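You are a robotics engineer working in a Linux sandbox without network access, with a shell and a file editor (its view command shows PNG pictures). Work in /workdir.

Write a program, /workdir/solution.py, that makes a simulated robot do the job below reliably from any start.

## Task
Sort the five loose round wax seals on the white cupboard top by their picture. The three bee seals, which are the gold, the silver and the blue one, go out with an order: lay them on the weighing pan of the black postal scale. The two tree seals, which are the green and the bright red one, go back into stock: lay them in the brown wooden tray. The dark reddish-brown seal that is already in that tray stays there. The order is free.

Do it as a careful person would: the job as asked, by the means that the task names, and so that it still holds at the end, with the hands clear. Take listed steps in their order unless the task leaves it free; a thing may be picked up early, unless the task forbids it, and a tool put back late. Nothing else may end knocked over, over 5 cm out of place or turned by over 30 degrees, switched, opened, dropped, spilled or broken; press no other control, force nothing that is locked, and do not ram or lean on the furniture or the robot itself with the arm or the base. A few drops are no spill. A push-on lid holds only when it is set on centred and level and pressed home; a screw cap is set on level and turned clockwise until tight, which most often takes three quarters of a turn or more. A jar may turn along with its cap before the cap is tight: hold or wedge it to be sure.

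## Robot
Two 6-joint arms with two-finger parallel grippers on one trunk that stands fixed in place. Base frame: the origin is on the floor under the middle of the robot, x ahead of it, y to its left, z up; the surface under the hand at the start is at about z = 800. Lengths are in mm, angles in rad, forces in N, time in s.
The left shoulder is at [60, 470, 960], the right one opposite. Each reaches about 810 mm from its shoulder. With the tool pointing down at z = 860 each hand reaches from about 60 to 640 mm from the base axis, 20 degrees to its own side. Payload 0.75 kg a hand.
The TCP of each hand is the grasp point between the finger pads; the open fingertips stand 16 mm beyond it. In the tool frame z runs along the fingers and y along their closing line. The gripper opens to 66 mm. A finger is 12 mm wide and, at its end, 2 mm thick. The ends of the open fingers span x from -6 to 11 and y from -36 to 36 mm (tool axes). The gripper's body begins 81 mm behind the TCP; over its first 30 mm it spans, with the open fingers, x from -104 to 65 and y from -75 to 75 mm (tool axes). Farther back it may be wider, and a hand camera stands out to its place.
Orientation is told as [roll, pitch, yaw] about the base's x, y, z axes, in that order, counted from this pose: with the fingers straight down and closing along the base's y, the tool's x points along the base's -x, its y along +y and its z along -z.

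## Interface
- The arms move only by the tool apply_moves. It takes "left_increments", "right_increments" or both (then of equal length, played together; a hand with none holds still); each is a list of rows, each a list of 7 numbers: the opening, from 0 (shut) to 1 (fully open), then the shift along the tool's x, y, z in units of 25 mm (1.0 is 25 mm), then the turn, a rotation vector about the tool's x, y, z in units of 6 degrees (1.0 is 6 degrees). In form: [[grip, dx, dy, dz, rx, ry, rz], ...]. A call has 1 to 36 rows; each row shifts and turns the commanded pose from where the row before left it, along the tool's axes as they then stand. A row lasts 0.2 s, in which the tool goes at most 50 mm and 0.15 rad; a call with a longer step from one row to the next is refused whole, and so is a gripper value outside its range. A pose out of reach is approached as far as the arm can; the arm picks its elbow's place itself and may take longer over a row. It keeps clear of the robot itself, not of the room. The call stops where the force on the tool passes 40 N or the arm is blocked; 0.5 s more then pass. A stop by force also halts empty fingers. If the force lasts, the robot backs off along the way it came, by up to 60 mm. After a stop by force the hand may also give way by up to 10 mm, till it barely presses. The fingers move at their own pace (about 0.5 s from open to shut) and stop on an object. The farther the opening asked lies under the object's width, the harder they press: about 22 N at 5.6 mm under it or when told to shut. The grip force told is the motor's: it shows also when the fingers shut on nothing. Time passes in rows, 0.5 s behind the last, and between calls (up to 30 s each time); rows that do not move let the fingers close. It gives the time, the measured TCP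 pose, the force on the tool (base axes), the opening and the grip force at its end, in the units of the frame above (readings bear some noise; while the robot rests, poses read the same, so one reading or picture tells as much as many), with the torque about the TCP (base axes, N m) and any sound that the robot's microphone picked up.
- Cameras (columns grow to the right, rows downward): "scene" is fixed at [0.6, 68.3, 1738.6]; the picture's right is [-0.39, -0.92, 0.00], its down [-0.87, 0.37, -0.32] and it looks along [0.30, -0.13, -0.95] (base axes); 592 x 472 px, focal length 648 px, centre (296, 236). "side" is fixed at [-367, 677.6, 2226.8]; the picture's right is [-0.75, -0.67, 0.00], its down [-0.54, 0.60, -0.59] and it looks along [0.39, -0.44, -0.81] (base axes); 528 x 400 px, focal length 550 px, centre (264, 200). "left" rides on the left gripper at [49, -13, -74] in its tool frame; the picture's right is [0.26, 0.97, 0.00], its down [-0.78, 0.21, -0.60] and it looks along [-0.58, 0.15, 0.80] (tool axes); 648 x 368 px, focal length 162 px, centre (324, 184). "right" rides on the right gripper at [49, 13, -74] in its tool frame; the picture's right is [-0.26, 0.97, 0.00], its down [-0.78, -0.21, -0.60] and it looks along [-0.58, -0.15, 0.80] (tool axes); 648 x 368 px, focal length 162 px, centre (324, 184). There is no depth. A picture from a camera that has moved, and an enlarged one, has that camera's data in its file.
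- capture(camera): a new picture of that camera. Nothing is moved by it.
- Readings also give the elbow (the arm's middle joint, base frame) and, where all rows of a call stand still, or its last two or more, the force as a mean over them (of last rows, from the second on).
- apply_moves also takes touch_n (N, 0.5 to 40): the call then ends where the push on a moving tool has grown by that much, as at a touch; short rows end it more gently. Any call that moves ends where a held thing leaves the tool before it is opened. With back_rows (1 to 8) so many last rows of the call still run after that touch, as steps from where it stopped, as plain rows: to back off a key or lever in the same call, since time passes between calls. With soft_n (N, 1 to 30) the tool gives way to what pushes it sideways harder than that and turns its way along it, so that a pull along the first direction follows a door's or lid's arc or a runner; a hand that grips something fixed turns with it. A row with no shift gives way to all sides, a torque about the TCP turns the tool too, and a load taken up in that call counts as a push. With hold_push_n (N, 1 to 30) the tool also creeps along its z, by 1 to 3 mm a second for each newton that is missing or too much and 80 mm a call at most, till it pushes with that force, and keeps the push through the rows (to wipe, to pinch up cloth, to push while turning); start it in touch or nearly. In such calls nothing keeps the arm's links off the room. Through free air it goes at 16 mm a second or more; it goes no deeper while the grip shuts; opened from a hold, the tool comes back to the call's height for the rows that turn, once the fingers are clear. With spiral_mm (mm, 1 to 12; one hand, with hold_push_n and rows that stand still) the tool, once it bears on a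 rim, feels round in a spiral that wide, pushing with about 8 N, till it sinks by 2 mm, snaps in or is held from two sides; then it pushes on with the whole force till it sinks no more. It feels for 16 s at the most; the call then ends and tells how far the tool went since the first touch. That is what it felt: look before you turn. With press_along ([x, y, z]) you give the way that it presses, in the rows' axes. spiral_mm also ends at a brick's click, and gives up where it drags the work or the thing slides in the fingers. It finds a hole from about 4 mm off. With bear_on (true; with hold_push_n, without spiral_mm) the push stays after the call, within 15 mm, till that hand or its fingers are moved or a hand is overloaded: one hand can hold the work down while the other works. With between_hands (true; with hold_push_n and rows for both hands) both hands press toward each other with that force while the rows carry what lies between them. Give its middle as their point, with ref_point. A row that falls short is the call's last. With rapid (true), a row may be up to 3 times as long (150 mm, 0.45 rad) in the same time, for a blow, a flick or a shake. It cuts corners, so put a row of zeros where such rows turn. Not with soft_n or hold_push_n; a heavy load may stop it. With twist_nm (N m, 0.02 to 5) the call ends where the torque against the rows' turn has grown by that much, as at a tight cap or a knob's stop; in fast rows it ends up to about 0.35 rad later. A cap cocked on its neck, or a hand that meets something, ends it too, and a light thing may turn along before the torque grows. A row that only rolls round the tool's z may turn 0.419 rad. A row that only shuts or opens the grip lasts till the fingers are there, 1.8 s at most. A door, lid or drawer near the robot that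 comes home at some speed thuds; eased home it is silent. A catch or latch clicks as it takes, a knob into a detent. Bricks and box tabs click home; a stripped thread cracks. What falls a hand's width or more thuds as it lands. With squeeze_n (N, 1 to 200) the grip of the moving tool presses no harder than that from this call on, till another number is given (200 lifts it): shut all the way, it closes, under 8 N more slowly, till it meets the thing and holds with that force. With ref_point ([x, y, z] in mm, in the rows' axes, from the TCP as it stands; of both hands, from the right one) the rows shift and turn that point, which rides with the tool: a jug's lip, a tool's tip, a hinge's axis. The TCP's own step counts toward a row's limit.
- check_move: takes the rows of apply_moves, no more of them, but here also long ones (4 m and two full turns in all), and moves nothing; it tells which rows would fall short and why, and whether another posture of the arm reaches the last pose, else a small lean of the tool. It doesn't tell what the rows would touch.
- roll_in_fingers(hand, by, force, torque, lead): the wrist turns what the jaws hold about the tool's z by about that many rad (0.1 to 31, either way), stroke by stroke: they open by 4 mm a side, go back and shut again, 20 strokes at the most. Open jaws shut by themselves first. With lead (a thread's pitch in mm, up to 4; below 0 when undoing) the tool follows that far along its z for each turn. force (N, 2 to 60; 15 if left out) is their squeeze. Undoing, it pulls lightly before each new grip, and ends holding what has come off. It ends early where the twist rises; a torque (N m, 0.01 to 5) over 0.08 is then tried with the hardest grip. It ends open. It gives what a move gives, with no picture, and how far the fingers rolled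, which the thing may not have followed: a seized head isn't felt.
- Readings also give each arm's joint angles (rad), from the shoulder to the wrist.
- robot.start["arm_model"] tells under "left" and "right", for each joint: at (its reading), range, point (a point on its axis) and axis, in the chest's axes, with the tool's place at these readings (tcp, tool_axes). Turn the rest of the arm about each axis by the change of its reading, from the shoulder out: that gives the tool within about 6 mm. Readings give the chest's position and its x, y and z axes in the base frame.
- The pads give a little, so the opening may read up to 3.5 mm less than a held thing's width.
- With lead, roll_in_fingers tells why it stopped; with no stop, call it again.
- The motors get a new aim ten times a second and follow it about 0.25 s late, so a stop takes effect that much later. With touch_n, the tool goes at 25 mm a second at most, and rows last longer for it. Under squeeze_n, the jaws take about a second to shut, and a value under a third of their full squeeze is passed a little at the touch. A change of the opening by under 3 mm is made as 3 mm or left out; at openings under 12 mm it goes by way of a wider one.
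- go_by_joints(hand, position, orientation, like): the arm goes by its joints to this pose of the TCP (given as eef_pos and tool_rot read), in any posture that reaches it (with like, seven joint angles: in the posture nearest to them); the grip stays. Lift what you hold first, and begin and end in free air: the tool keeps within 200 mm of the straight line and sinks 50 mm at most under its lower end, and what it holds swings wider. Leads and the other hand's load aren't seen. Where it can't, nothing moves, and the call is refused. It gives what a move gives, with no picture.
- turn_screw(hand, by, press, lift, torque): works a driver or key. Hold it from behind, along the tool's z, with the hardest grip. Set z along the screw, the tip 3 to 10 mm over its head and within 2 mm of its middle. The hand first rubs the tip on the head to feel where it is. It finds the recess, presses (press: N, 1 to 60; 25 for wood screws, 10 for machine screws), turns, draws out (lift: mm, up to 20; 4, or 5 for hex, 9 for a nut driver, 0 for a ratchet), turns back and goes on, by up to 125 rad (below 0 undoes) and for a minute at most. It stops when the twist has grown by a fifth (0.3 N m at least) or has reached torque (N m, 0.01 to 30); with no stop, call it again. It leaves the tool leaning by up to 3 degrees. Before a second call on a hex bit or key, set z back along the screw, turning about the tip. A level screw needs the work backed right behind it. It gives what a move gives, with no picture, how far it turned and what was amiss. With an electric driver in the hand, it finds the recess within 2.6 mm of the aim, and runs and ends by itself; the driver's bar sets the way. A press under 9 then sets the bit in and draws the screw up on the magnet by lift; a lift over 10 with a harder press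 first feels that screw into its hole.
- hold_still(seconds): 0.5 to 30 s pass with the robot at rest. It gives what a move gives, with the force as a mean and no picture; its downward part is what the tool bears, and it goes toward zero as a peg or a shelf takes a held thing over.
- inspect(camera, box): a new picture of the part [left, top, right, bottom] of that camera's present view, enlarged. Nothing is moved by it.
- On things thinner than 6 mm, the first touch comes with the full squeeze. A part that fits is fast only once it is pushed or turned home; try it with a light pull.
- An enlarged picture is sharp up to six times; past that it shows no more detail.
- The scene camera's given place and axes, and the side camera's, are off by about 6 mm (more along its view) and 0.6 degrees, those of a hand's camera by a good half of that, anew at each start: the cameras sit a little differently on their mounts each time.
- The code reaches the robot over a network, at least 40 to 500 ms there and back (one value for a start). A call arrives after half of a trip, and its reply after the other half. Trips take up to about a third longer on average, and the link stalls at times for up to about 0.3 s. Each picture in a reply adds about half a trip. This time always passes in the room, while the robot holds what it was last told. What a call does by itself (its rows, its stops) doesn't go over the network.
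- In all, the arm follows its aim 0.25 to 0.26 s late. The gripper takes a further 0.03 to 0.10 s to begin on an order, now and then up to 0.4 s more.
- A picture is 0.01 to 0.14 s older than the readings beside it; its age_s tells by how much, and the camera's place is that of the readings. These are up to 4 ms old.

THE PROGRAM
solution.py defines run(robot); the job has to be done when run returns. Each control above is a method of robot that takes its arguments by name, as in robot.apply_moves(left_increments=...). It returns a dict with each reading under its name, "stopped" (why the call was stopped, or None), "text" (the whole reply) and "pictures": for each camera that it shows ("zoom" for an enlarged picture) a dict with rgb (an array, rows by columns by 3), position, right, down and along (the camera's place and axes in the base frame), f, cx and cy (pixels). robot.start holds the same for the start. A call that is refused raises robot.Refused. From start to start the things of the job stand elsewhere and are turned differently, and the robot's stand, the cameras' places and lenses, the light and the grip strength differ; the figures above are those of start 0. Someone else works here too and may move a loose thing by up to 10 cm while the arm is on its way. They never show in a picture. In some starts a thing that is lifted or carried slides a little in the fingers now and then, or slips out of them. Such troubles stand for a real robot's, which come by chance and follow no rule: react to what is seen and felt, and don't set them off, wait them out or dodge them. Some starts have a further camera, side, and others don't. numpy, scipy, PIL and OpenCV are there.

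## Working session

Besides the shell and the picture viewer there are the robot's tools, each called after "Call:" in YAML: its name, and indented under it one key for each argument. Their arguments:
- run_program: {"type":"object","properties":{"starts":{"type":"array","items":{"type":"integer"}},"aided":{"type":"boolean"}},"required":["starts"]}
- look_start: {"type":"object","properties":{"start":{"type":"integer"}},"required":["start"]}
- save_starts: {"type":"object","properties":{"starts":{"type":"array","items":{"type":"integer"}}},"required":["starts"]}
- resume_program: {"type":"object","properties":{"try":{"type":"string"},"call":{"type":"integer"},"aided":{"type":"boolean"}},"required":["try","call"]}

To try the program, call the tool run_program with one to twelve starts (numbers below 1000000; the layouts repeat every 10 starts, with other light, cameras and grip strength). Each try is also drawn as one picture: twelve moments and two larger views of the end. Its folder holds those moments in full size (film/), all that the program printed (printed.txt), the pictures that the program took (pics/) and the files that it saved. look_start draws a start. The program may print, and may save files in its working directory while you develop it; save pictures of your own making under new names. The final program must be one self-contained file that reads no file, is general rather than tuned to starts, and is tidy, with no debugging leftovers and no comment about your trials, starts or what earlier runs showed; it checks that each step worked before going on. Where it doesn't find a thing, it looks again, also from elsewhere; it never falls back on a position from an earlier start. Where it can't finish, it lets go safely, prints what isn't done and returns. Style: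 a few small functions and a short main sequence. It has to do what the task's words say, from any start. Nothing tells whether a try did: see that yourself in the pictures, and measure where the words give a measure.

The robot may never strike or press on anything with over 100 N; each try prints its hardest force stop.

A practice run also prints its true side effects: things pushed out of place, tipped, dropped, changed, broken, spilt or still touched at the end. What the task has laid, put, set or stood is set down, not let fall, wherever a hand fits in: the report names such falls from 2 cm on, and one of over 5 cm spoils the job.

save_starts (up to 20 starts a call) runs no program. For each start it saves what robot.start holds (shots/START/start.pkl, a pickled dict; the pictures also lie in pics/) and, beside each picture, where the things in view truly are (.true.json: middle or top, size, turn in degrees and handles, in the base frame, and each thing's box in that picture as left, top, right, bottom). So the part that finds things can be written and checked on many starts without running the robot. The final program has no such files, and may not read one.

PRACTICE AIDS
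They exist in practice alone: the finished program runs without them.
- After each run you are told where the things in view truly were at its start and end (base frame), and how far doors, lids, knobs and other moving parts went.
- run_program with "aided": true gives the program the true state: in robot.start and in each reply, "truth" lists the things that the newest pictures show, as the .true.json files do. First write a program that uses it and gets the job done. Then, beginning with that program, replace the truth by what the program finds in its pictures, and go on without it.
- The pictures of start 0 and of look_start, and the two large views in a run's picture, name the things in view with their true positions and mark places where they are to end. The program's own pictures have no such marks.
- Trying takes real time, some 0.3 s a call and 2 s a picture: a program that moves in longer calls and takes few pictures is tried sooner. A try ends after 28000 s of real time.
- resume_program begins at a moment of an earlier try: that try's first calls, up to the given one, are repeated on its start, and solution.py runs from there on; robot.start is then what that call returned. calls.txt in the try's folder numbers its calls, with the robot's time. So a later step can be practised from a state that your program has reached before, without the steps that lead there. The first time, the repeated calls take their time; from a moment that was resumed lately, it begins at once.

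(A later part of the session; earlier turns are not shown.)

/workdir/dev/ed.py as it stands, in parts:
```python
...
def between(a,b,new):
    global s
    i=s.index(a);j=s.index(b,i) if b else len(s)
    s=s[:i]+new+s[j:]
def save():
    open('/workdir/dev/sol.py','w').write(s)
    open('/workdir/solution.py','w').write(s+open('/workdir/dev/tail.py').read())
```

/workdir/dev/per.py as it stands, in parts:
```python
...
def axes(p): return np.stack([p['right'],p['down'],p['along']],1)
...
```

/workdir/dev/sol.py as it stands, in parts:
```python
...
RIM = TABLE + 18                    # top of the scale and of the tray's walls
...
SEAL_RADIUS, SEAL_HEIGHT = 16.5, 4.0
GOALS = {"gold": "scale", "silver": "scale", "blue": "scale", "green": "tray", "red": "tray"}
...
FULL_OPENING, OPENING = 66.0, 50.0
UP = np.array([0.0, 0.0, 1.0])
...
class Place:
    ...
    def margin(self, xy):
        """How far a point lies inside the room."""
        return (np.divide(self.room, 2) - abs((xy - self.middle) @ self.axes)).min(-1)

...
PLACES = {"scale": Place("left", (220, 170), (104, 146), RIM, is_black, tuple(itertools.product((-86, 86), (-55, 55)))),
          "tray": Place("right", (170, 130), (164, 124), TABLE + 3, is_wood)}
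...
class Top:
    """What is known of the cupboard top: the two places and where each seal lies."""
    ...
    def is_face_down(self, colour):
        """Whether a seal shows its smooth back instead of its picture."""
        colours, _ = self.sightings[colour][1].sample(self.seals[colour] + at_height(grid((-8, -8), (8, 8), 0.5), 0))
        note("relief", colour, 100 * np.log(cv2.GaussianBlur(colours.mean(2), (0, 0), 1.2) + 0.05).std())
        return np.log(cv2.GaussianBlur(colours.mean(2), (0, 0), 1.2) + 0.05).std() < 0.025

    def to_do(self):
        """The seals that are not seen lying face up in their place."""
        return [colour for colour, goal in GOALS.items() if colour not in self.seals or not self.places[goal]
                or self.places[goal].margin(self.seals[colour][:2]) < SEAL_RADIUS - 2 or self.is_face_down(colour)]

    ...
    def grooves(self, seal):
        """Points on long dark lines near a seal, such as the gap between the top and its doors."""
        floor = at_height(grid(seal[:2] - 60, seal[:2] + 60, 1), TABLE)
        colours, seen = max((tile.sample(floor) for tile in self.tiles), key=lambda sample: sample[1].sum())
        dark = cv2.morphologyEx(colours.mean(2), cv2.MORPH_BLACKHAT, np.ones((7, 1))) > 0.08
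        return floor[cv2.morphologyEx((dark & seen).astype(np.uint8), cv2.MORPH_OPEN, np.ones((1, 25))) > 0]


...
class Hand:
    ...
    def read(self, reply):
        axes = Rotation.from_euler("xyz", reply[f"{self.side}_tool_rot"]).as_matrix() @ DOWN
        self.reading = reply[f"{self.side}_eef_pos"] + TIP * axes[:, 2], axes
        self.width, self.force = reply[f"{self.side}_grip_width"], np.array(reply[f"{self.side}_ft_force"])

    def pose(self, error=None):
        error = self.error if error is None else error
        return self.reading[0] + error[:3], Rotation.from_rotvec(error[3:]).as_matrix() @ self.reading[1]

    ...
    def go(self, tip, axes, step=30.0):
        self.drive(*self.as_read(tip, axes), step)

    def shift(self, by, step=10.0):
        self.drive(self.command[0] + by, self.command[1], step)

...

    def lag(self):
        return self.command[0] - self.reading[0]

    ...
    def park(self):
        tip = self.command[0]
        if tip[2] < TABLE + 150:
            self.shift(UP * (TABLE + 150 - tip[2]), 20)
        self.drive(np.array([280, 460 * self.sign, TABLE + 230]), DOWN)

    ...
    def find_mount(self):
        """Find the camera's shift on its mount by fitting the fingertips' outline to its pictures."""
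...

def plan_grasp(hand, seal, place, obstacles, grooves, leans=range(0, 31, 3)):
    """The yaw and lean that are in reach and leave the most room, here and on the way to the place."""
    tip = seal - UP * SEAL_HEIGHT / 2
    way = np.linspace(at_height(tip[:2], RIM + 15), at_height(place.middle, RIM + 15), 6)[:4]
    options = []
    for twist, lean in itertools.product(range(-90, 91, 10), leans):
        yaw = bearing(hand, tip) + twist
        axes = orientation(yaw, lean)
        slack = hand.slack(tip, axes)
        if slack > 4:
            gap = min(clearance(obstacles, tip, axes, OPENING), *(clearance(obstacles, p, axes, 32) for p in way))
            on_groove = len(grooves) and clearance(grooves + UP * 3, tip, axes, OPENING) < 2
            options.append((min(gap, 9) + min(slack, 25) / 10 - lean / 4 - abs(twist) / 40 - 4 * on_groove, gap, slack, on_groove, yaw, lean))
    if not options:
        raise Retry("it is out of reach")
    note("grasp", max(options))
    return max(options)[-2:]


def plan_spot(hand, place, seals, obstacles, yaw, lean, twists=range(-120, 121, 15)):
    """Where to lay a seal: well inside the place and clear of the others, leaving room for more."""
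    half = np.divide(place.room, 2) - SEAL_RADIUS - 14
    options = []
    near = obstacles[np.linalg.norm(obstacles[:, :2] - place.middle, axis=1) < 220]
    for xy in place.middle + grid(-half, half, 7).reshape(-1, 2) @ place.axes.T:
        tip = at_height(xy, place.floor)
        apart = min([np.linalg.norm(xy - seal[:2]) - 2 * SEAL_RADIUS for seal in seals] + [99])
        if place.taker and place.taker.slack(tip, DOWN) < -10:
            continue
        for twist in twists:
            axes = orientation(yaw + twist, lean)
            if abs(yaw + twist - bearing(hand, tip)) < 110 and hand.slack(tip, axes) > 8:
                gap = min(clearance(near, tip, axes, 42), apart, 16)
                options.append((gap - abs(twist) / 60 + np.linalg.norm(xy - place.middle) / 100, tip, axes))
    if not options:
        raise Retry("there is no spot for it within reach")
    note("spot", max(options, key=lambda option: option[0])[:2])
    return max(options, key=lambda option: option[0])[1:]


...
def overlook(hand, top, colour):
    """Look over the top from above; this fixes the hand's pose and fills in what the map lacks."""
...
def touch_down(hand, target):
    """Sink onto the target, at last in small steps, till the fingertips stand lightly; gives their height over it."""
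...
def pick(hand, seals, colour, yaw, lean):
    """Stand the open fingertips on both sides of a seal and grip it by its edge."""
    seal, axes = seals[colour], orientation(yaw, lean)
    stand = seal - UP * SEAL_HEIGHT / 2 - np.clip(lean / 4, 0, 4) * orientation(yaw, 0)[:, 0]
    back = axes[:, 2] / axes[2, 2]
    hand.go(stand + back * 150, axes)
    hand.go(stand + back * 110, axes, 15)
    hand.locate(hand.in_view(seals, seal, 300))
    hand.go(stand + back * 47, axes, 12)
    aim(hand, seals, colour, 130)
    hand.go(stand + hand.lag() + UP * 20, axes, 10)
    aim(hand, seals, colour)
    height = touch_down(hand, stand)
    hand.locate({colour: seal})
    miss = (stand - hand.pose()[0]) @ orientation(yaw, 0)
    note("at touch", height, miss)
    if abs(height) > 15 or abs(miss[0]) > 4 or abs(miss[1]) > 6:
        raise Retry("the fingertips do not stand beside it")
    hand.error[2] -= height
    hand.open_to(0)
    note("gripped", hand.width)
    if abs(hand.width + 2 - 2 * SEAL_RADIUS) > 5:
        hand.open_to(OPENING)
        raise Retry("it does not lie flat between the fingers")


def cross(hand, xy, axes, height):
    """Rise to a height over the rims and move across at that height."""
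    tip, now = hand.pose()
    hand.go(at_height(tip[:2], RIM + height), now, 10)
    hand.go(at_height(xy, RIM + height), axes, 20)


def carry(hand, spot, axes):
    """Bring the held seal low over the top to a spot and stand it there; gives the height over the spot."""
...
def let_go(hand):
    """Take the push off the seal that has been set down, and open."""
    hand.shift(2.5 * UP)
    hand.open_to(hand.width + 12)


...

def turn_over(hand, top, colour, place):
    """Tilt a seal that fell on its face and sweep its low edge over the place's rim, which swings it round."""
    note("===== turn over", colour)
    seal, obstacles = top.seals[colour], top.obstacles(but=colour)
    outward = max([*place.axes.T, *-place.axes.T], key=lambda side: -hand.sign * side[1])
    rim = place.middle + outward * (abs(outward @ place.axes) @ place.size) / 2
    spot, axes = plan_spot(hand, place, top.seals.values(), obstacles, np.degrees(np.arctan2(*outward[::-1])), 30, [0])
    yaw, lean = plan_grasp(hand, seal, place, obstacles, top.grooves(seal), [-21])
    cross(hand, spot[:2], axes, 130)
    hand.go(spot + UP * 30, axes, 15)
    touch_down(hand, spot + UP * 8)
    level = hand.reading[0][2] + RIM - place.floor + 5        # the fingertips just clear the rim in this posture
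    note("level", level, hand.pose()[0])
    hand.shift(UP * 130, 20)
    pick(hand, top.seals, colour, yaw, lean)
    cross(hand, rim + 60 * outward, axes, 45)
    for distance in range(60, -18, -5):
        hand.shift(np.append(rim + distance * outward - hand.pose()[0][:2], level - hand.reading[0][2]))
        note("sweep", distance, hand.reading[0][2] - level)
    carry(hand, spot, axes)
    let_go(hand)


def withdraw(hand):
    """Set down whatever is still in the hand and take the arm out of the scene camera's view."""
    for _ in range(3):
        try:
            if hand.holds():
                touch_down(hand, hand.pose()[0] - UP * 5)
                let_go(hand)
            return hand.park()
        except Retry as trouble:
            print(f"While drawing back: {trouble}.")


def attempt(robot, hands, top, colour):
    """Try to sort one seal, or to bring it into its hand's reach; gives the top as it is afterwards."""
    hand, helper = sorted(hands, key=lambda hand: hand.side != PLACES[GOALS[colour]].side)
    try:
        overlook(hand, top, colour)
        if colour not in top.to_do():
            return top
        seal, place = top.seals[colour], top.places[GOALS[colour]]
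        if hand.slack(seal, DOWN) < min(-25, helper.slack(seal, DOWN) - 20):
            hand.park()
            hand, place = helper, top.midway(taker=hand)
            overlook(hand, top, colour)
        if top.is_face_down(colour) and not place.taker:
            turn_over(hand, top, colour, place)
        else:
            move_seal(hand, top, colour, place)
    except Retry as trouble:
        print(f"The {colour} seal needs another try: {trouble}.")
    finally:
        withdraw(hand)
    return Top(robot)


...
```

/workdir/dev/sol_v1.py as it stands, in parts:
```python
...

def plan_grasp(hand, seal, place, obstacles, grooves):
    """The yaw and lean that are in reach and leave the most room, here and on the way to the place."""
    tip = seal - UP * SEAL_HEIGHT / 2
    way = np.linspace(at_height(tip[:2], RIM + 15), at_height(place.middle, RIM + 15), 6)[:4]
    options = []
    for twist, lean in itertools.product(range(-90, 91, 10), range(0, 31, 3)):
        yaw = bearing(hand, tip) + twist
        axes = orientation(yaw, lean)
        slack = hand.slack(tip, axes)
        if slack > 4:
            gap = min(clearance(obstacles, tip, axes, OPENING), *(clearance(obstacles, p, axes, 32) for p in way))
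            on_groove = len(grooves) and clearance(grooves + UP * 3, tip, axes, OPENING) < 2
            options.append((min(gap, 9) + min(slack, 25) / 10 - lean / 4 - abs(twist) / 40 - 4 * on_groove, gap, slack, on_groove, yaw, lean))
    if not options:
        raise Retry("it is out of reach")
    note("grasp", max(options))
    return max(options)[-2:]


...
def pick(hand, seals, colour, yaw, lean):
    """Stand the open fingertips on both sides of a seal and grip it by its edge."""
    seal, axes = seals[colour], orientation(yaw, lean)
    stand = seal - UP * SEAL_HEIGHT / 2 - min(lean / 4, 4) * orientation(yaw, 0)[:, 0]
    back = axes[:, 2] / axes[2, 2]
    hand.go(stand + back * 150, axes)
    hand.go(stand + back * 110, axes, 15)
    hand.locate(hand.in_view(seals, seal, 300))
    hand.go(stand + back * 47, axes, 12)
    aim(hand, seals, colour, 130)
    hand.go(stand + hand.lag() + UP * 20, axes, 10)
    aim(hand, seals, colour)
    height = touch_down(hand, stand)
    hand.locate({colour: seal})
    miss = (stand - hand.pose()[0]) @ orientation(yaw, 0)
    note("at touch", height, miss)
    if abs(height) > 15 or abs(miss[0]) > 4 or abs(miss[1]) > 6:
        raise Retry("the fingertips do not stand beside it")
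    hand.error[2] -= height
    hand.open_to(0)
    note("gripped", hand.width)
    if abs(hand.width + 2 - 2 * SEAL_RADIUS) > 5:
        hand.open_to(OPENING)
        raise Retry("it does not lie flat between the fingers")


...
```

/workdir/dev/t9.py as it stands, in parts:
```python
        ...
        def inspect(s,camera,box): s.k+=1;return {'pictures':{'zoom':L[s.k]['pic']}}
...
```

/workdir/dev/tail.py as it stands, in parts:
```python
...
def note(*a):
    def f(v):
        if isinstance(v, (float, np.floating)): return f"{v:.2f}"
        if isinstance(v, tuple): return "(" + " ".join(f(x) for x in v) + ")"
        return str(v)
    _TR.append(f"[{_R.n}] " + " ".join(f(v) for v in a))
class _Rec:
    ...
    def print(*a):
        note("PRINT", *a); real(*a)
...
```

Call:
run_program:
  starts: [7,3]
  aided: true

```text
start 7: the program ran to its end; ended at 467 s after 345 calls; force stops 0; side effects: none; picture: runs/017_start7/film.png
truly, at the start (base frame, mm): bee wax seal middle [332.0, 82.0, 802.0], turned 20.0 degrees; postal scale pan top [428.0, 220.0, 818.0], turned -90.0 degrees; bee wax seal middle [371.0, 11.0, 802.0], turned -48.0 degrees; bee wax seal middle [448.0, 69.0, 802.0], turned 16.0 degrees; tree wax seal middle [314.0, -37.0, 802.0], turned 84.0 degrees; wax seal tray top [432.0, -187.0, 803.0], turned 72.0 degrees; tree wax seal middle [392.0, -50.0, 802.0], turned 169.0 degrees; tree wax seal middle [407.0, -170.0, 805.0], turned -88.0 degrees; wax seal tray middle [432.0, -187.0, 809.0], turned 72.0 degrees; postal scale tare button middle [324.0, 165.0, 819.0], slid to -0.0 (shut 0.0, open 2.0); postal scale middle [410.0, 220.0, 809.0], turned -90.0 degrees; sponge middle [390.0, -350.0, 816.0]; paste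 brush middle [560.0, -180.0, 806.0], turned -90.0 degrees; mug middle [565.0, 45.0, 847.0], turned 180.0 degrees; spray bottle trigger middle [630.0, -319.0, 980.0], turned to -0.0 degrees (shut 0.0, open 20.0); wax pellet middle [451.0, 404.0, 805.0], turned 29.0 degrees
truly, at the end (base frame, mm): bee wax seal middle [388.0, 175.0, 820.0], turned 21.0 degrees; postal scale pan top [428.0, 220.0, 818.0], turned -90.0 degrees; bee wax seal middle [391.0, 257.0, 820.0], turned -47.0 degrees; bee wax seal middle [431.0, 229.0, 820.0], turned 15.0 degrees; tree wax seal middle [411.0, -239.0, 805.0], turned 129.0 degrees; wax seal tray top [425.0, -187.0, 803.0], turned 72.0 degrees; tree wax seal middle [452.0, -148.0, 805.0], turned 168.0 degrees; bee seal die middle [350.0, 510.0, 844.0], turned -90.0 degrees; sponge middle [390.0, -350.0, 816.0]; wax pellet tray middle [450.0, 430.0, 806.0], turned -90.0 degrees; stone tile middle [360.0, 620.0, 804.0], turned -90.0 degrees; wax warmer switch middle [489.0, 560.0, 822.0], turned to 8.0 degrees (shut 8.0, open -8.0); postal scale middle [410.0, 220.0, 809.0], turned -90.0 degrees; melting spoon middle [550.0, 618.0, 852.0], turned -90.0 degrees; wax warmer middle [537.0, 603.0, 826.0], turned -90.0 degrees; postal scale tare button middle [324.0, 165.0, 819.0], slid to -0.0 (shut 0.0, open 2.0)
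truly, parts that move: postal scale tare button slides from 0 (shut) to 2 (open) mm: -0 at the start, -0 to -0 on the way, -0 at the end; spray bottle trigger turns from 0 (shut) to 20 (open) degrees: -0 at the start, -0 to -0 on the way, -0 at the end; wax warmer switch turns from 8 (shut) to -8 (open) degrees: 8 at the start, 8 to 8 on the way, 8 at the end; right supply cupboard door turns from 0 (shut) to 108 (open) degrees: 0 at the start, 0 to 0 on the way, 0 at the end
setup it does not lie flat between the fingers
setup it does not lie flat between the fingers
setup it does not lie flat between the fingers
setup it does not lie flat between the fingers
All five seals are sorted.

start 3: the program ran to its end; ended at 496 s after 343 calls; force stops 1, the hardest at 40 N; side effects: none; picture: runs/017_start3/film.png
truly, at the start (base frame, mm): bee wax seal middle [301.0, 71.0, 802.0], turned 70.0 degrees; postal scale pan top [378.0, 220.0, 818.0], turned -90.0 degrees; bee wax seal middle [286.0, 19.0, 802.0], turned 108.0 degrees; bee wax seal middle [360.0, 35.0, 802.0], turned -66.0 degrees; tree wax seal middle [270.0, -154.0, 802.0], turned 8.0 degrees; wax seal tray top [393.0, -205.0, 803.0], turned -91.0 degrees; tree wax seal middle [328.0, -18.0, 802.0], turned 21.0 degrees; postal scale tare button middle [274.0, 165.0, 819.0], slid to -0.0 (shut 0.0, open 2.0); wax seal tray middle [393.0, -205.0, 809.0], turned -91.0 degrees; postal scale middle [360.0, 220.0, 809.0], turned -90.0 degrees; tree wax seal middle [421.0, -214.0, 805.0], turned 109.0 degrees; mug middle [515.0, 45.0, 847.0], turned 180.0 degrees; paste brush middle [510.0, -180.0, 806.0], turned -90.0 degrees; sponge middle [340.0, -350.0, 816.0]; wax pellet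 middle [379.0, 401.0, 805.0], turned -39.0 degrees; wax pellet middle [401.0, 404.0, 805.0], turned 29.0 degrees
truly, at the end (base frame, mm): bee wax seal middle [340.0, 178.0, 820.0], turned 59.0 degrees; postal scale pan top [378.0, 220.0, 818.0], turned -90.0 degrees; bee wax seal middle [338.0, 261.0, 820.0], turned 109.0 degrees; bee wax seal middle [379.0, 234.0, 820.0], turned -58.0 degrees; tree wax seal middle [357.0, -177.0, 805.0], turned -10.0 degrees; wax seal tray top [385.0, -208.0, 803.0], turned -91.0 degrees; tree wax seal middle [382.0, -254.0, 805.0], turned 35.0 degrees; bee seal die middle [300.0, 510.0, 844.0], turned -90.0 degrees; sponge middle [340.0, -350.0, 816.0]; wax pellet middle [383.0, 442.0, 805.0], turned -73.0 degrees; wax pellet middle [381.0, 423.0, 805.0], turned -56.0 degrees; wax pellet middle [379.0, 401.0, 805.0], turned -39.0 degrees; wax pellet middle [397.0, 439.0, 805.0], turned -5.0 degrees; wax pellet middle [399.0, 424.0, 805.0], turned 12.0 degrees; wax pellet tray middle [400.0, 430.0, 806.0], turned -90.0 degrees; wax pellet middle [401.0, 404.0, 805.0], turned 29.0 degrees
truly, parts that move: postal scale tare button slides from 0 (shut) to 2 (open) mm: -0 at the start, -0 to -0 on the way, -0 at the end; right supply cupboard door turns from 0 (shut) to 108 (open) degrees: 0 at the start, 0 to 0 on the way, 0 at the end
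setup it is not where it was
setup it is out of reach
setup it does not lie flat between the fingers
setup the right arm's move ended early (stopped in row 3 (right hand): the force on the tool passed its limit at 40 N (the readings are from after the stop); the commanded pose is now the measured one)
All five seals are sorted.
```

```bash
cd /workdir && python dev/rep.py 'TRUE|PRINT|=====|grasp|spot|level|gripped|at touch' 017_start7 017_start3 | cut -c1-150 | awk '/SETUP DONE/{skip=1} /^=======/{skip=0} !skip'; sed -n '/^\[3[0-9]\]/p;/^\[4[0-5]\]/p' runs/017_start7/trace.txt | cut -c1-190
```

```text
======= 017_start7
13 ===== turn over gold
13 spot (16.48 [392.5 177.5 818. ])
13 grasp (16.70 8.95 36.05 False -54.52 -21)
23 level 826.37 [393. 177. 821.]
35 at touch 14.27 [ 0.7  0.9 14.6]
36 gripped 0.00
37 PRINT setup it does not lie flat between the fingers
48 ===== turn over gold
48 spot (16.48 [392.5 177.5 818. ])
48 grasp (16.70 8.95 32.66 False -54.52 -21)
59 level 826.36 [393.8 177.5 818.9]
73 at touch 11.65 [ 0.4  0.5 13.2]
74 gripped 0.00
75 PRINT setup it does not lie flat between the fingers
89 ===== turn over red
89 spot (6.20 [ 465.  -147.2  803. ])
89 grasp (15.75 9.03 29.86 False 19.35 -21)
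99 level 832.41 [ 466.2 -147.7  808.5]
113 at touch 4.72 [-1.7 -1.1  5.1]
114 gripped 0.00
115 PRINT setup it does not lie flat between the fingers
118    TRUE tree wax seal [314. -41. 802.] tilt 0
126 ===== turn over red
126 spot (6.88 [ 458.4 -145.   803. ])
126 grasp (15.63 8.88 25.27 False 19.15 -21)
138 level 831.87 [ 459.6 -143.8  806.4]
142    TRUE tree wax seal [ 405. -172.  805.] tilt 0
142    TRUE wax seal tray [ 430. -189.  809.] tilt 0
152 at touch 6.09 [-0.8 -1.7  6.6]
153 gripped 0.00
154 PRINT setup it does not lie flat between the fingers
======= 017_start3
22 ===== turn over blue
22 spot (16.48 [340.5 169.5 818. ])
22 grasp (15.25 9.02 27.12 False -115.73 -21)
31 level 831.13 [342.  168.4 825. ]
37 PRINT setup it is not where it was
37    TRUE bee wax seal [416. -47. 802.] tilt 0
48 ===== turn over blue
48 spot (16.48 [340.5 171.5 818. ])
48 PRINT setup it is out of reach
58 ===== turn over red
58 spot (11.30 [ 385.5 -165.5  803. ])
58 grasp (15.71 8.71 135.67 False 25.62 -21)
68 level 825.18 [ 385.5 -165.3  806.7]
81 at touch 2.43 [ 0.5 -0.6  2.7]
82 gripped 0.00
83 PRINT setup it does not lie flat between the fingers
86    TRUE tree wax seal [ 274. -173.  802.] tilt 0
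94 ===== turn over red
94 spot (11.30 [ 385.5 -165.5  803. ])
94 grasp (15.70 8.70 149.05 False 23.41 -21)
104 level 825.11 [ 385.9 -164.8  805.8]
117 at touch 1.88 [ 0.  -0.8  2.1]
118 gripped 30.40
119 PRINT setup the right arm's move ended early (stopped in row 3 (right hand): the force on the tool passed its limit at 40 N (the readings are from
[30] drive left 43.60 cmd [332.4  72.5 834.4] read [331.9  77.3 819.3] true [334.6  83.4 819.3] tilt [22.3  0.1] F [18.5, -25.7, -4.1] w 50.00 None
[31] locate left ['gold'] 1 0.01 [2.7 5.6 0. ] [-0.3  1.6  0.9] sd [0.8 0.7 2.8 0.7 1.1 1.7]
[32] drive left 45.10 cmd [333.2  72.1 820.5] read [333.1  75.2 814.8] true [335.7  80.8 814.8] tilt [21.3  0.1] F [8.7, -10.9, -0.2] w 50.00 None
[33] drive left 46.30 cmd [333.4  73.3 818. ] read [333.9  74.4 814.3] true [336.6  79.9 814.3] tilt [21.   0.1] F [9.5, -14.0, 0.6] w 50.00 None
[34] drive left 47.40 cmd [333.4  73.3 827.3] read [332.8  75.8 814.7] true [335.4  81.4 814.7] tilt [21.5  0.1] F [4.2, -7.2, -4.8] w 50.00 None
[35] locate left ['gold'] 1 0.00 [2.6 5.5 0. ] [-0.3  1.6  0.9] sd [0.9 0.7 3.1 0.8 1.2 2.1]
[35] at touch 14.27 [ 0.7  0.9 14.6]
[36] drive left 49.10 cmd [333.4  73.3 827.3] read [332.4  76.4 815.6] true [335.   81.9 801.4] tilt [21.7  0.2] F [6.2, -7.8, -3.5] w 0.00 None
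[36] gripped 0.00
[37] drive left 50.70 cmd [333.4  73.3 827.3] read [332.1  76.1 815.8] true [334.7  81.6 801.6] tilt [21.6  0.1] F [1.8, -3.7, -5.4] w 49.80 None
[37] PRINT setup it does not lie flat between the fingers
[38] drive left 53.10 cmd [333.4  73.3 950. ] read [333.2  72.7 934. ] true [335.8  78.2 919.7] tilt [22.2  0.2] F [-4.7, 6.9, -8.7] w 49.80 None
[39] drive left 56.90 cmd [ 280.  460. 1030.] read [ 282.   456.8 1027.4] true [ 284.6  462.3 1013.1] tilt [ 1.7 -1.1] F [12.4, -2.9, 3.7] w 49.80 None
[43] place left 0.57 [412. 218.] 0.00
[43] place right 0.92 [ 434. -188.] 72.00
[43] seals {'brown': ([409.6, -168.6, 805.0], 0.74), 'blue': ([450.0, 69.0, 802.0], 0.82), 'green': ([394.0, -48.5, 802.0], 0.77), 'gold': ([336.0, 82.5, 802.0], 0.74), 'silver': ([372.5, 12
[44] drive left 62.30 cmd [350.  50. 985.] read [350.3  53.2 987.9] true [353.   58.7 973.6] tilt [ 1.4 -0.7] F [-13.8, 21.2, -9.3] w 49.80 None
[45] locate left ['green', 'gold', 'brown', 'blue', 'red', 'silver'] 6 8.02 [ 0.3  4.4 -2.5] [-0.7  0.9  1.5] sd [2.3 1.3 1.4 0.4 0.7 0.2]
```

```bash
cd /workdir && python - <<'EOF'
import sys; sys.path.insert(0,'dev'); import ed; from ed import *
rep('np.clip(lean / 4, 0, 4) * orientation','np.clip(lean / 4, -3, 4) * orientation')
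rep('back = axes[:, 2] / axes[2, 2]','back = axes[:, 2] / axes[2, 2] if lean > 0 else UP')
rep('''        if top.is_face_down(colour) and not place.taker:''','''        if place.margin(seal[:2]) > SEAL_RADIUS - 2 and top.is_face_down(colour):''')
save()
EOF
cat > dev/exp_flip.py <<'EOF'

_run0 = _run
def _run(robot):
    hands = {s: Hand(robot, s) for s in ("left", "right")}
    for h in hands.values():
        h.park(); h.find_mount()
    rng = np.random.default_rng(int(abs(robot.start["left_eef_pos"][0]) * 10 + robot.start["pictures"]["scene"]["position"][0] * 100) % 100000)
    top = Top(robot)
    for colour in [str(rng.choice(["gold", "silver", "blue"])), str(rng.choice(["green", "red"]))]:
        for _ in range(3):
            if colour in top.to_do():
                top = attempt(robot, list(hands.values()), top, colour)
        for _ in range(3):
            h = hands[PLACES[GOALS[colour]].side]
            try:
                overlook(h, top, colour)
                turn_over(h, top, colour, top.places[GOALS[colour]])
            except Retry as e:
                print("setup", e)
            withdraw(h)
            top = Top(robot)
            if colour in top.seals and top.is_face_down(colour):
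                break
    note("===== SETUP DONE")
    for h in hands.values():
        if h.mount is not None: h.find_mount = lambda: None
    globals()["Hand"] = lambda robot, side: hands[side]
    globals()["TRIES"] = 3
    _run0(robot)
EOF
cat dev/sol.py dev/tail.py dev/exp_flip.py > solution.py
```

```text
(no output)
```

Call:
run_program:
  starts: [7,3]
  aided: true

```text
start 7: the program ran to its end; ended at 763 s after 561 calls; force stops 0; side effects: none; picture: runs/018_start7/film.png
truly, at the start (base frame, mm): bee wax seal middle [332.0, 82.0, 802.0], turned 20.0 degrees; postal scale pan top [428.0, 220.0, 818.0], turned -90.0 degrees; bee wax seal middle [371.0, 11.0, 802.0], turned -48.0 degrees; bee wax seal middle [448.0, 69.0, 802.0], turned 16.0 degrees; tree wax seal middle [314.0, -37.0, 802.0], turned 84.0 degrees; wax seal tray top [432.0, -187.0, 803.0], turned 72.0 degrees; tree wax seal middle [392.0, -50.0, 802.0], turned 169.0 degrees; tree wax seal middle [407.0, -170.0, 805.0], turned -88.0 degrees; wax seal tray middle [432.0, -187.0, 809.0], turned 72.0 degrees; postal scale tare button middle [324.0, 165.0, 819.0], slid to -0.0 (shut 0.0, open 2.0); postal scale middle [410.0, 220.0, 809.0], turned -90.0 degrees; sponge middle [390.0, -350.0, 816.0]; paste brush middle [560.0, -180.0, 806.0], turned -90.0 degrees; mug middle [565.0, 45.0, 847.0], turned 180.0 degrees; spray bottle trigger middle [630.0, -319.0, 980.0], turned to -0.0 degrees (shut 0.0, open 20.0); wax pellet middle [451.0, 404.0, 805.0], turned 29.0 degrees
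truly, at the end (base frame, mm): bee wax seal middle [396.0, 261.0, 820.0], turned 125.0 degrees; postal scale pan top [428.0, 220.0, 818.0], turned -90.0 degrees; bee wax seal middle [390.0, 176.0, 820.0], turned -47.0 degrees; bee wax seal middle [432.0, 220.0, 820.0], turned 16.0 degrees; tree wax seal middle [445.0, -164.0, 805.0], turned 65.0 degrees; wax seal tray top [428.0, -198.0, 803.0], turned 72.0 degrees; tree wax seal middle [428.0, -255.0, 805.0], turned -176.0 degrees; bee seal die middle [350.0, 510.0, 844.0], turned -90.0 degrees; sponge middle [390.0, -350.0, 816.0]; wax pellet tray middle [450.0, 430.0, 806.0], turned -90.0 degrees; stone tile middle [360.0, 620.0, 804.0], turned -90.0 degrees; wax warmer switch middle [489.0, 560.0, 822.0], turned to 8.0 degrees (shut 8.0, open -8.0); postal scale middle [410.0, 220.0, 809.0], turned -90.0 degrees; melting spoon middle [550.0, 618.0, 852.0], turned -90.0 degrees; wax warmer middle [537.0, 603.0, 826.0], turned -90.0 degrees; postal scale tare button middle [324.0, 165.0, 819.0], slid to -0.0 (shut 0.0, open 2.0)
truly, parts that move: postal scale tare button slides from 0 (shut) to 2 (open) mm: -0 at the start, -0 to -0 on the way, -0 at the end; spray bottle trigger turns from 0 (shut) to 20 (open) degrees: -0 at the start, -0 to -0 on the way, -0 at the end; wax warmer switch turns from 8 (shut) to -8 (open) degrees: 8 at the start, 8 to 8 on the way, 8 at the end; right supply cupboard door turns from 0 (shut) to 108 (open) degrees: 0 at the start, 0 to 0 on the way, 0 at the end
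setup the left arm's move ended early (stopped in row 3 (left hand): the held thing left the tool; the commanded pose is now the measured one)
All five seals are sorted.

start 3: the program ran to its end; ended at 604 s after 420 calls; force stops 0; side effects: none; picture: runs/018_start3/film.png
truly, at the start (base frame, mm): bee wax seal middle [301.0, 71.0, 802.0], turned 70.0 degrees; postal scale pan top [378.0, 220.0, 818.0], turned -90.0 degrees; bee wax seal middle [286.0, 19.0, 802.0], turned 108.0 degrees; bee wax seal middle [360.0, 35.0, 802.0], turned -66.0 degrees; tree wax seal middle [270.0, -154.0, 802.0], turned 8.0 degrees; wax seal tray top [393.0, -205.0, 803.0], turned -91.0 degrees; tree wax seal middle [328.0, -18.0, 802.0], turned 21.0 degrees; postal scale tare button middle [274.0, 165.0, 819.0], slid to -0.0 (shut 0.0, open 2.0); wax seal tray middle [393.0, -205.0, 809.0], turned -91.0 degrees; postal scale middle [360.0, 220.0, 809.0], turned -90.0 degrees; tree wax seal middle [421.0, -214.0, 805.0], turned 109.0 degrees; mug middle [515.0, 45.0, 847.0], turned 180.0 degrees; paste brush middle [510.0, -180.0, 806.0], turned -90.0 degrees; sponge middle [340.0, -350.0, 816.0]; wax pellet middle [379.0, 401.0, 805.0], turned -39.0 degrees; wax pellet middle [401.0, 404.0, 805.0], turned 29.0 degrees
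truly, at the end (base frame, mm): bee wax seal middle [340.0, 264.0, 820.0], turned 66.0 degrees; postal scale pan top [378.0, 220.0, 818.0], turned -90.0 degrees; bee wax seal middle [380.0, 256.0, 820.0], turned 124.0 degrees; bee wax seal middle [373.0, 202.0, 820.0], turned -81.0 degrees; tree wax seal middle [339.0, -240.0, 805.0], turned -22.0 degrees; wax seal tray top [378.0, -213.0, 803.0], turned -90.0 degrees; tree wax seal middle [395.0, -175.0, 805.0], turned 35.0 degrees; bee seal die middle [300.0, 510.0, 844.0], turned -90.0 degrees; wax pellet middle [384.0, 457.0, 805.0], turned -90.0 degrees; wax pellet middle [383.0, 442.0, 805.0], turned -73.0 degrees; sponge middle [340.0, -350.0, 816.0]; wax pellet middle [381.0, 423.0, 805.0], turned -56.0 degrees; wax pellet middle [379.0, 401.0, 805.0], turned -39.0 degrees; wax pellet middle [397.0, 439.0, 805.0], turned -5.0 degrees; wax pellet middle [399.0, 424.0, 805.0], turned 12.0 degrees; wax pellet tray middle [400.0, 430.0, 806.0], turned -90.0 degrees
truly, parts that move: postal scale tare button slides from 0 (shut) to 2 (open) mm: -0 at the start, -0 to -0 on the way, -0 at the end; right supply cupboard door turns from 0 (shut) to 108 (open) degrees: 0 at the start, 0 to 0 on the way, 0 at the end; spray bottle trigger turns from 0 (shut) to 20 (open) degrees: -0 at the start, -0 to -0 on the way, -0 at the end
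setup the left arm's move ended early (stopped in row 4 (left hand): the held thing left the tool; the commanded pose is now the measured one)
setup the left arm's move ended early (stopped in row 3 (left hand): the held thing left the tool; the commanded pose is now the measured one)
setup it does not lie flat between the fingers
setup the right arm's move ended early (stopped in row 10 (right hand): the held thing left the tool; the commanded pose is now the measured one)
setup the fingertips do not stand beside it
setup it does not lie flat between the fingers
All five seals are sorted.
```

```bash
cd /workdir && python dev/rep.py 'TRUE|PRINT|=====|grasp|level|gripped|at touch|relief \w+ [0-4]\.' 018_start7 018_start3 | cut -c1-130 | grep -v "seal tray" | sed -n 1,150p
```

```text
======= 018_start7
13 ===== gold
13 grasp (11.50 13.00 109.78 False -54.52 0)
27 at touch -0.51 [ 0.1 -0.6 -0.7]
28 gripped 30.80
41    TRUE bee wax seal [388. 176. 820.] tilt 0
49 ===== turn over gold
49 grasp (16.50 9.90 65.11 0 -51.73 -21)
58 level 825.98 [393.  261.6 819.2]
73 at touch -1.65 [-0.3  1.5 -2. ]
74 gripped 30.80
76 PRINT setup the left arm's move ended early (stopped in row 3 (left hand): the held thing left the tool; the commanded pose is 
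79    TRUE bee wax seal [382. 168. 820.] tilt 0
87 ===== turn over gold
87 grasp (16.00 10.96 70.44 0 -72.95 -21)
98 level 825.90 [435.2 176.8 818.8]
113 at touch -0.95 [ 1.2  0.1 -1.2]
114 gripped 31.20
145    TRUE bee wax seal [434. 175. 820.] tilt 180
148 relief gold 1.73
148 relief gold 1.73
159 relief gold 1.73
159 ===== red
159 grasp (10.25 13.00 86.00 False 9.35 0)
173 at touch -1.34 [ 0.3  1.6 -0.6]
174 gripped 30.40
189    TRUE tree wax seal [ 429. -240.  805.] tilt 0
192 relief gold 1.73
192 relief gold 1.73
197 ===== turn over red
197 grasp (15.50 12.96 95.12 0 81.93 -21)
208 level 831.90 [ 457.8 -142.5  807.1]
223 at touch -2.26 [ 0.1 -0.8 -2.1]
224 gripped 30.80
255    TRUE tree wax seal [ 448. -146.  805.] tilt 0
260    TRUE tree wax seal [ 408. -174.  805.] tilt 0
263 ===== turn over red
263 grasp (14.93 10.48 14.29 0 69.88 -21)
272 level 832.21 [ 449.5 -197.   809. ]
285 at touch 1.20 [ 1.  -0.2  1.6]
286 gripped 30.60
316    TRUE tree wax seal [ 441. -205.  805.] tilt 0
321    TRUE tree wax seal [ 408. -183.  805.] tilt 0
324 ===== turn over red
324 grasp (13.41 7.91 111.55 0 124.87 -21)
333 level 831.77 [ 459.5 -156.7  808.8]
349 at touch -3.61 [-0.4  0.1 -3.1]
350 gripped 31.60
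379    TRUE tree wax seal [ 448. -165.  805.] tilt 0
382 ===== SETUP DONE
388 relief gold 1.75
393 relief gold 1.75
393 relief gold 1.75
393 ===== turn over gold
393 grasp (15.50 10.14 51.30 0 11.84 -21)
403 level 826.15 [393.2 261.1 820.1]
418 at touch -2.03 [ 0.5 -0.8 -2.7]
419 gripped 30.40
449    TRUE bee wax seal [396. 261. 820.] tilt 0
457 ===== silver
457 grasp (11.50 13.00 30.19 0 -55.64 0)
471 at touch -0.74 [ 0.9  0.6 -0.7]
472 gripped 30.80
495 ===== blue
495 grasp (9.25 10.94 58.64 0 -45.78 9)
508 at touch -0.15 [ 0.5 -0.6 -0.4]
509 gripped 30.60
522    TRUE bee wax seal [432. 220. 820.] tilt 0
530 ===== green
530 grasp (11.50 13.00 57.98 0 51.59 0)
543 at touch -0.73 [-1.2 -1.1 -0.3]
544 gripped 30.60
558    TRUE tree wax seal [ 445. -164.  805.] tilt 0
558    TRUE tree wax seal [ 428. -255.  805.] tilt 0
561 PRINT All five seals are sorted.
======= 018_start3
22 ===== blue
22 grasp (11.50 11.56 57.95 False -55.73 0)
35 at touch -1.15 [-0.3  0.4 -1.3]
36 gripped 30.20
50    TRUE bee wax seal [340. 177. 820.] tilt 0
58 ===== turn over blue
58 grasp (16.50 10.94 104.69 0 -56.98 -21)
66 level 831.24 [338.6 255.4 825.5]
79 at touch 1.39 [-0.4  1.7  0.8]
80 gripped 30.50
81 PRINT setup the left arm's move ended early (stopped in row 4 (left hand): the held thing left the tool; the commanded pose is 
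84    TRUE bee wax seal [373. 200. 820.] tilt 0
92 ===== turn over blue
92 grasp (16.75 15.36 94.27 0 -41.52 -21)
100 level 831.66 [339.4 253.5 824.6]
114 at touch 0.26 [ 0.6  1.2 -0.2]
115 gripped 30.20
116 PRINT setup the left arm's move ended early (stopped in row 3 (left hand): the held thing left the tool; the commanded pose is
119    TRUE bee wax seal [375. 204. 820.] tilt 0
127 ===== turn over blue
127 grasp (16.75 14.64 92.62 0 -40.95 -21)
136 level 831.46 [341.  255.6 824.5]
150 at touch 0.39 [-0.2  1.   0.1]
151 gripped 15.80
152 PRINT setup it does not lie flat between the fingers
171 ===== red
171 grasp (10.75 13.00 203.13 False 25.62 0)
184 at touch 0.05 [0.8 0.3 0.3]
185 gripped 31.40
198    TRUE tree wax seal [ 373. -243.  805.] tilt 0
206 ===== turn over red
206 grasp (16.00 9.73 126.66 False 65.17 -21)
218 level 824.60 [ 387.4 -168.7  804.9]
222    TRUE tree wax seal [ 420. -217.  805.] tilt 0
230 at touch 3.84 [-0.1 -0.7  3.9]
231 gripped 30.20
232 PRINT setup the right arm's move ended early (stopped in row 10 (right hand): the held thing left the tool; the commanded pose
235    TRUE tree wax seal [ 357. -236.  805.] tilt 0
243 ===== turn over red
243 grasp (0.90 -2.60 128.09 True 47.43 -21)
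243    TRUE tree wax seal [ 424. -219.  805.] tilt 0
253 level 824.87 [ 389.6 -170.9  806. ]
265 at touch 15.08 [ 2.3 -0.7 15.8]
265 PRINT setup the fingertips do not stand beside it
268    TRUE tree wax seal [ 355. -238.  805.] tilt 0
276 ===== turn over red
276 grasp (1.51 -1.99 133.10 True 47.53 -21)
286 level 825.12 [ 385.3 -173.4  806.7]
290    TRUE tree wax seal [ 421. -220.  805.] tilt 0
299 at touch 14.00 [-0.7 -2.5 14.3]
299    TRUE tree wax seal [ 353. -237.  810.] tilt 12
299    TRUE tree wax seal [ 419. -220.  824.] tilt 12
300 gripped 0.00
301 PRINT setup it does not lie flat between the fingers
304    TRUE tree wax seal [ 343. -241.  805.] tilt 0
307 ===== SETUP DONE
315    TRUE tree wax seal [ 409. -223.  805.] tilt 0
318 ===== gold
318 grasp (11.50 13.00 115.76 False -59.08 0)
332 at touch -0.96 [ 0.6  0.  -0.9]
333 gripped 31.70
347    TRUE bee wax seal [340. 264. 820.] tilt 0
355 ===== silver
355 grasp (11.50 13.00 80.42 False -63.44 0)
368 at touch -0.85 [-0.1  1.4 -1.3]
369 gripped 30.50
382    TRUE bee wax seal [380. 256. 820.] tilt 0
390 ===== green
390 grasp (11.50 13.00 56.13 0 58.81 0)
403 at touch -1.38 [ 0.1  0.3 -1.2]
404 gripped 30.50
417    TRUE tree wax seal [ 339. -240.  805.] tilt 0
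417    TRUE tree wax seal [ 395. -175.  805.] tilt 0
420 PRINT All five seals are sorted.
```

```bash
cd /workdir && python - <<'EOF'
import sys; sys.path.insert(0,'dev'); import ed; from ed import *
rep('np.clip(lean / 4, -3, 4) * orientation','min(lean / 4, 4) * orientation')
rep('back = axes[:, 2] / axes[2, 2] if lean > 0 else UP','back = axes[:, 2] / axes[2, 2]')
rep(', grooves, leans=range(0, 31, 3)):',', grooves):')
rep('itertools.product(range(-90, 91, 10), leans)','itertools.product(range(-90, 91, 10), range(0, 31, 3))')
rep('axis=1) < 220]','axis=1) < 260]')
rep('''    def lag(self):''','''    def limit_squeeze(self, force):
        self.robot.apply_moves(**{f"{self.side}_increments": [[self.opening / FULL_OPENING] + [0.0] * 6] * 3}, squeeze_n=force)

    def lag(self):''')
between('def turn_over(','def withdraw(','''def turn_over(hand, top, colour, place):
    """Tilt a seal that fell on its face and sweep its low edge over the place's rim, which swings it round."""
    note("===== turn over", colour)
    seal, obstacles = top.seals[colour], top.obstacles(but=colour)
    outward = max([*place.axes.T, *-place.axes.T], key=lambda side: -hand.sign * side[1])
    rim = place.middle + outward * (abs(outward @ place.axes) @ place.size) / 2
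    heading = np.degrees(np.arctan2(*outward[::-1]))
    spot, axes = plan_spot(hand, place, top.seals.values(), obstacles, heading, 30, [0])
    leaning_back = plan_spot(hand, place, [p for c, p in top.seals.items() if c != colour], obstacles, heading, -27)
    cross(hand, spot[:2], axes, 130)
    hand.go(spot + UP * 30, axes, 15)
    touch_down(hand, spot + UP * 8)
    level = hand.reading[0][2] + RIM - place.floor + 5        # the fingertips just clear the rim in this posture
    note("level", level, hand.pose()[0])
    hand.shift(UP * 130, 20)
    pick(hand, top.seals, colour, *plan_grasp(hand, seal, place, obstacles, top.grooves(seal)))
    note("flatten", carry(hand, *leaning_back))                                # pressed flat at this lean, it hangs steeply at the other
    cross(hand, rim + 60 * outward, axes, 45)
    try:
        hand.limit_squeeze(3)
        for distance in range(60, -23, -5):
            hand.shift(np.append(rim + distance * outward - hand.pose()[0][:2], level - hand.reading[0][2]))
            note("sweep", distance, hand.reading[0][2] - level, hand)
    finally:
        hand.limit_squeeze(200)
    carry(hand, spot, axes)
    let_go(hand)


''')
save()
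s=open('dev/exp_flip.py').read()
s='''
_note = note
def note(*a):
    if a[0] == "sweep":
        hand, a = a[-1], a[:-1]
        if a[1] in (30, 10, 0, -10, -20):
            r = _R.inspect(camera=hand.side, box=hand.fingertip_box)
            T = [t for t in r.get("truth", []) if "wax seal" in t["name"] and "tray" not in t["name"] and "centre" in t]
            T = sorted(T, key=lambda t: np.linalg.norm(np.array(t["centre"]) - hand.pose()[0]))[:1]
            _note("TRUTH", *a[1:], [(t["centre"], t.get("tilt")) for t in T], hand.pose()[0], hand.width)
        return
    _note(*a)
'''+s
open('dev/exp_flip.py','w').write(s)
EOF
cat dev/sol.py dev/tail.py dev/exp_flip.py > solution.py
```

```text
(no output)
```

Call:
run_program:
  starts: [7,3]
  aided: true

```text
start 7: the program ran to its end; ended at 937 s after 719 calls; force stops 0; side effects: none; picture: runs/019_start7/film.png
truly, at the start (base frame, mm): bee wax seal middle [332.0, 82.0, 802.0], turned 20.0 degrees; postal scale pan top [428.0, 220.0, 818.0], turned -90.0 degrees; bee wax seal middle [371.0, 11.0, 802.0], turned -48.0 degrees; bee wax seal middle [448.0, 69.0, 802.0], turned 16.0 degrees; tree wax seal middle [314.0, -37.0, 802.0], turned 84.0 degrees; wax seal tray top [432.0, -187.0, 803.0], turned 72.0 degrees; tree wax seal middle [392.0, -50.0, 802.0], turned 169.0 degrees; tree wax seal middle [407.0, -170.0, 805.0], turned -88.0 degrees; wax seal tray middle [432.0, -187.0, 809.0], turned 72.0 degrees; postal scale tare button middle [324.0, 165.0, 819.0], slid to -0.0 (shut 0.0, open 2.0); postal scale middle [410.0, 220.0, 809.0], turned -90.0 degrees; sponge middle [390.0, -350.0, 816.0]; paste brush middle [560.0, -180.0, 806.0], turned -90.0 degrees; mug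 middle [565.0, 45.0, 847.0], turned 180.0 degrees; spray bottle trigger middle [630.0, -319.0, 980.0], turned to -0.0 degrees (shut 0.0, open 20.0); wax pellet middle [451.0, 404.0, 805.0], turned 29.0 degrees
truly, at the end (base frame, mm): bee wax seal middle [392.0, 256.0, 820.0], turned 17.0 degrees; postal scale pan top [427.0, 220.0, 818.0], turned -90.0 degrees; bee wax seal middle [390.0, 175.0, 820.0], turned -47.0 degrees; bee wax seal middle [428.0, 230.0, 820.0], turned 16.0 degrees; tree wax seal middle [458.0, -174.0, 805.0], turned -104.0 degrees; wax seal tray top [427.0, -208.0, 803.0], turned 71.0 degrees; tree wax seal middle [425.0, -264.0, 805.0], turned -175.0 degrees; bee seal die middle [350.0, 510.0, 844.0], turned -90.0 degrees; sponge middle [390.0, -350.0, 816.0]; wax pellet tray middle [450.0, 430.0, 806.0], turned -90.0 degrees; stone tile middle [360.0, 620.0, 804.0], turned -90.0 degrees; wax warmer switch middle [489.0, 560.0, 822.0], turned to 8.0 degrees (shut 8.0, open -8.0); postal scale middle [409.0, 220.0, 809.0], turned -90.0 degrees; melting spoon middle [550.0, 618.0, 852.0], turned -90.0 degrees; wax warmer middle [537.0, 603.0, 826.0], turned -90.0 degrees; postal scale tare button middle [323.0, 165.0, 819.0], slid to -0.0 (shut 0.0, open 2.0)
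truly, parts that move: postal scale tare button slides from 0 (shut) to 2 (open) mm: -0 at the start, -0 to -0 on the way, -0 at the end; spray bottle trigger turns from 0 (shut) to 20 (open) degrees: -0 at the start, -0 to -0 on the way, -0 at the end; wax warmer switch turns from 8 (shut) to -8 (open) degrees: 8 at the start, 8 to 8 on the way, 8 at the end; right supply cupboard door turns from 0 (shut) to 108 (open) degrees: 0 at the start, 0 to 0 on the way, 0 at the end
The gold seal needs another try: the fingertips do not stand beside it.
All five seals are sorted.

start 3: the program ran to its end; ended at 1173 s after 845 calls; force stops 0; side effects: none; picture: runs/019_start3/film.png
truly, at the start (base frame, mm): bee wax seal middle [301.0, 71.0, 802.0], turned 70.0 degrees; postal scale pan top [378.0, 220.0, 818.0], turned -90.0 degrees; bee wax seal middle [286.0, 19.0, 802.0], turned 108.0 degrees; bee wax seal middle [360.0, 35.0, 802.0], turned -66.0 degrees; tree wax seal middle [270.0, -154.0, 802.0], turned 8.0 degrees; wax seal tray top [393.0, -205.0, 803.0], turned -91.0 degrees; tree wax seal middle [328.0, -18.0, 802.0], turned 21.0 degrees; postal scale tare button middle [274.0, 165.0, 819.0], slid to -0.0 (shut 0.0, open 2.0); wax seal tray middle [393.0, -205.0, 809.0], turned -91.0 degrees; postal scale middle [360.0, 220.0, 809.0], turned -90.0 degrees; tree wax seal middle [421.0, -214.0, 805.0], turned 109.0 degrees; mug middle [515.0, 45.0, 847.0], turned 180.0 degrees; paste brush middle [510.0, -180.0, 806.0], turned -90.0 degrees; sponge middle [340.0, -350.0, 816.0]; wax pellet middle [379.0, 401.0, 805.0], turned -39.0 degrees; wax pellet middle [401.0, 404.0, 805.0], turned 29.0 degrees
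truly, at the end (base frame, mm): bee wax seal middle [338.0, 262.0, 820.0], turned 69.0 degrees; postal scale pan top [377.0, 220.0, 818.0], turned -90.0 degrees; bee wax seal middle [381.0, 235.0, 820.0], turned 109.0 degrees; bee wax seal middle [337.0, 85.0, 802.0], turned 154.0 degrees; tree wax seal middle [396.0, -170.0, 805.0], turned 120.0 degrees; wax seal tray top [391.0, -202.0, 803.0], turned -91.0 degrees; tree wax seal middle [388.0, -249.0, 805.0], turned 35.0 degrees; bee seal die middle [300.0, 510.0, 844.0], turned -90.0 degrees; wax pellet middle [384.0, 457.0, 805.0], turned -90.0 degrees; wax pellet middle [383.0, 442.0, 805.0], turned -73.0 degrees; wax pellet middle [381.0, 423.0, 805.0], turned -56.0 degrees; sponge middle [340.0, -350.0, 816.0]; wax pellet middle [379.0, 401.0, 805.0], turned -39.0 degrees; wax pellet middle [397.0, 439.0, 805.0], turned -5.0 degrees; wax pellet middle [399.0, 424.0, 805.0], turned 12.0 degrees; wax pellet tray middle [400.0, 430.0, 806.0], turned -90.0 degrees
truly, parts that move: postal scale tare button slides from 0 (shut) to 2 (open) mm: -0 at the start, -0 to -0 on the way, -0 at the end; right supply cupboard door turns from 0 (shut) to 108 (open) degrees: 0 at the start, 0 to 0 on the way, 0 at the end; spray bottle trigger turns from 0 (shut) to 20 (open) degrees: -0 at the start, -0 to -0 on the way, -0 at the end
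The blue seal needs another try: it does not lie flat between the fingers.
setup it is not where it was
The blue seal needs another try: the left arm's move ended early (stopped in row 10 (left hand): the held thing left the tool; the commanded pose is now the measured one).
Not sorted: blue.
```

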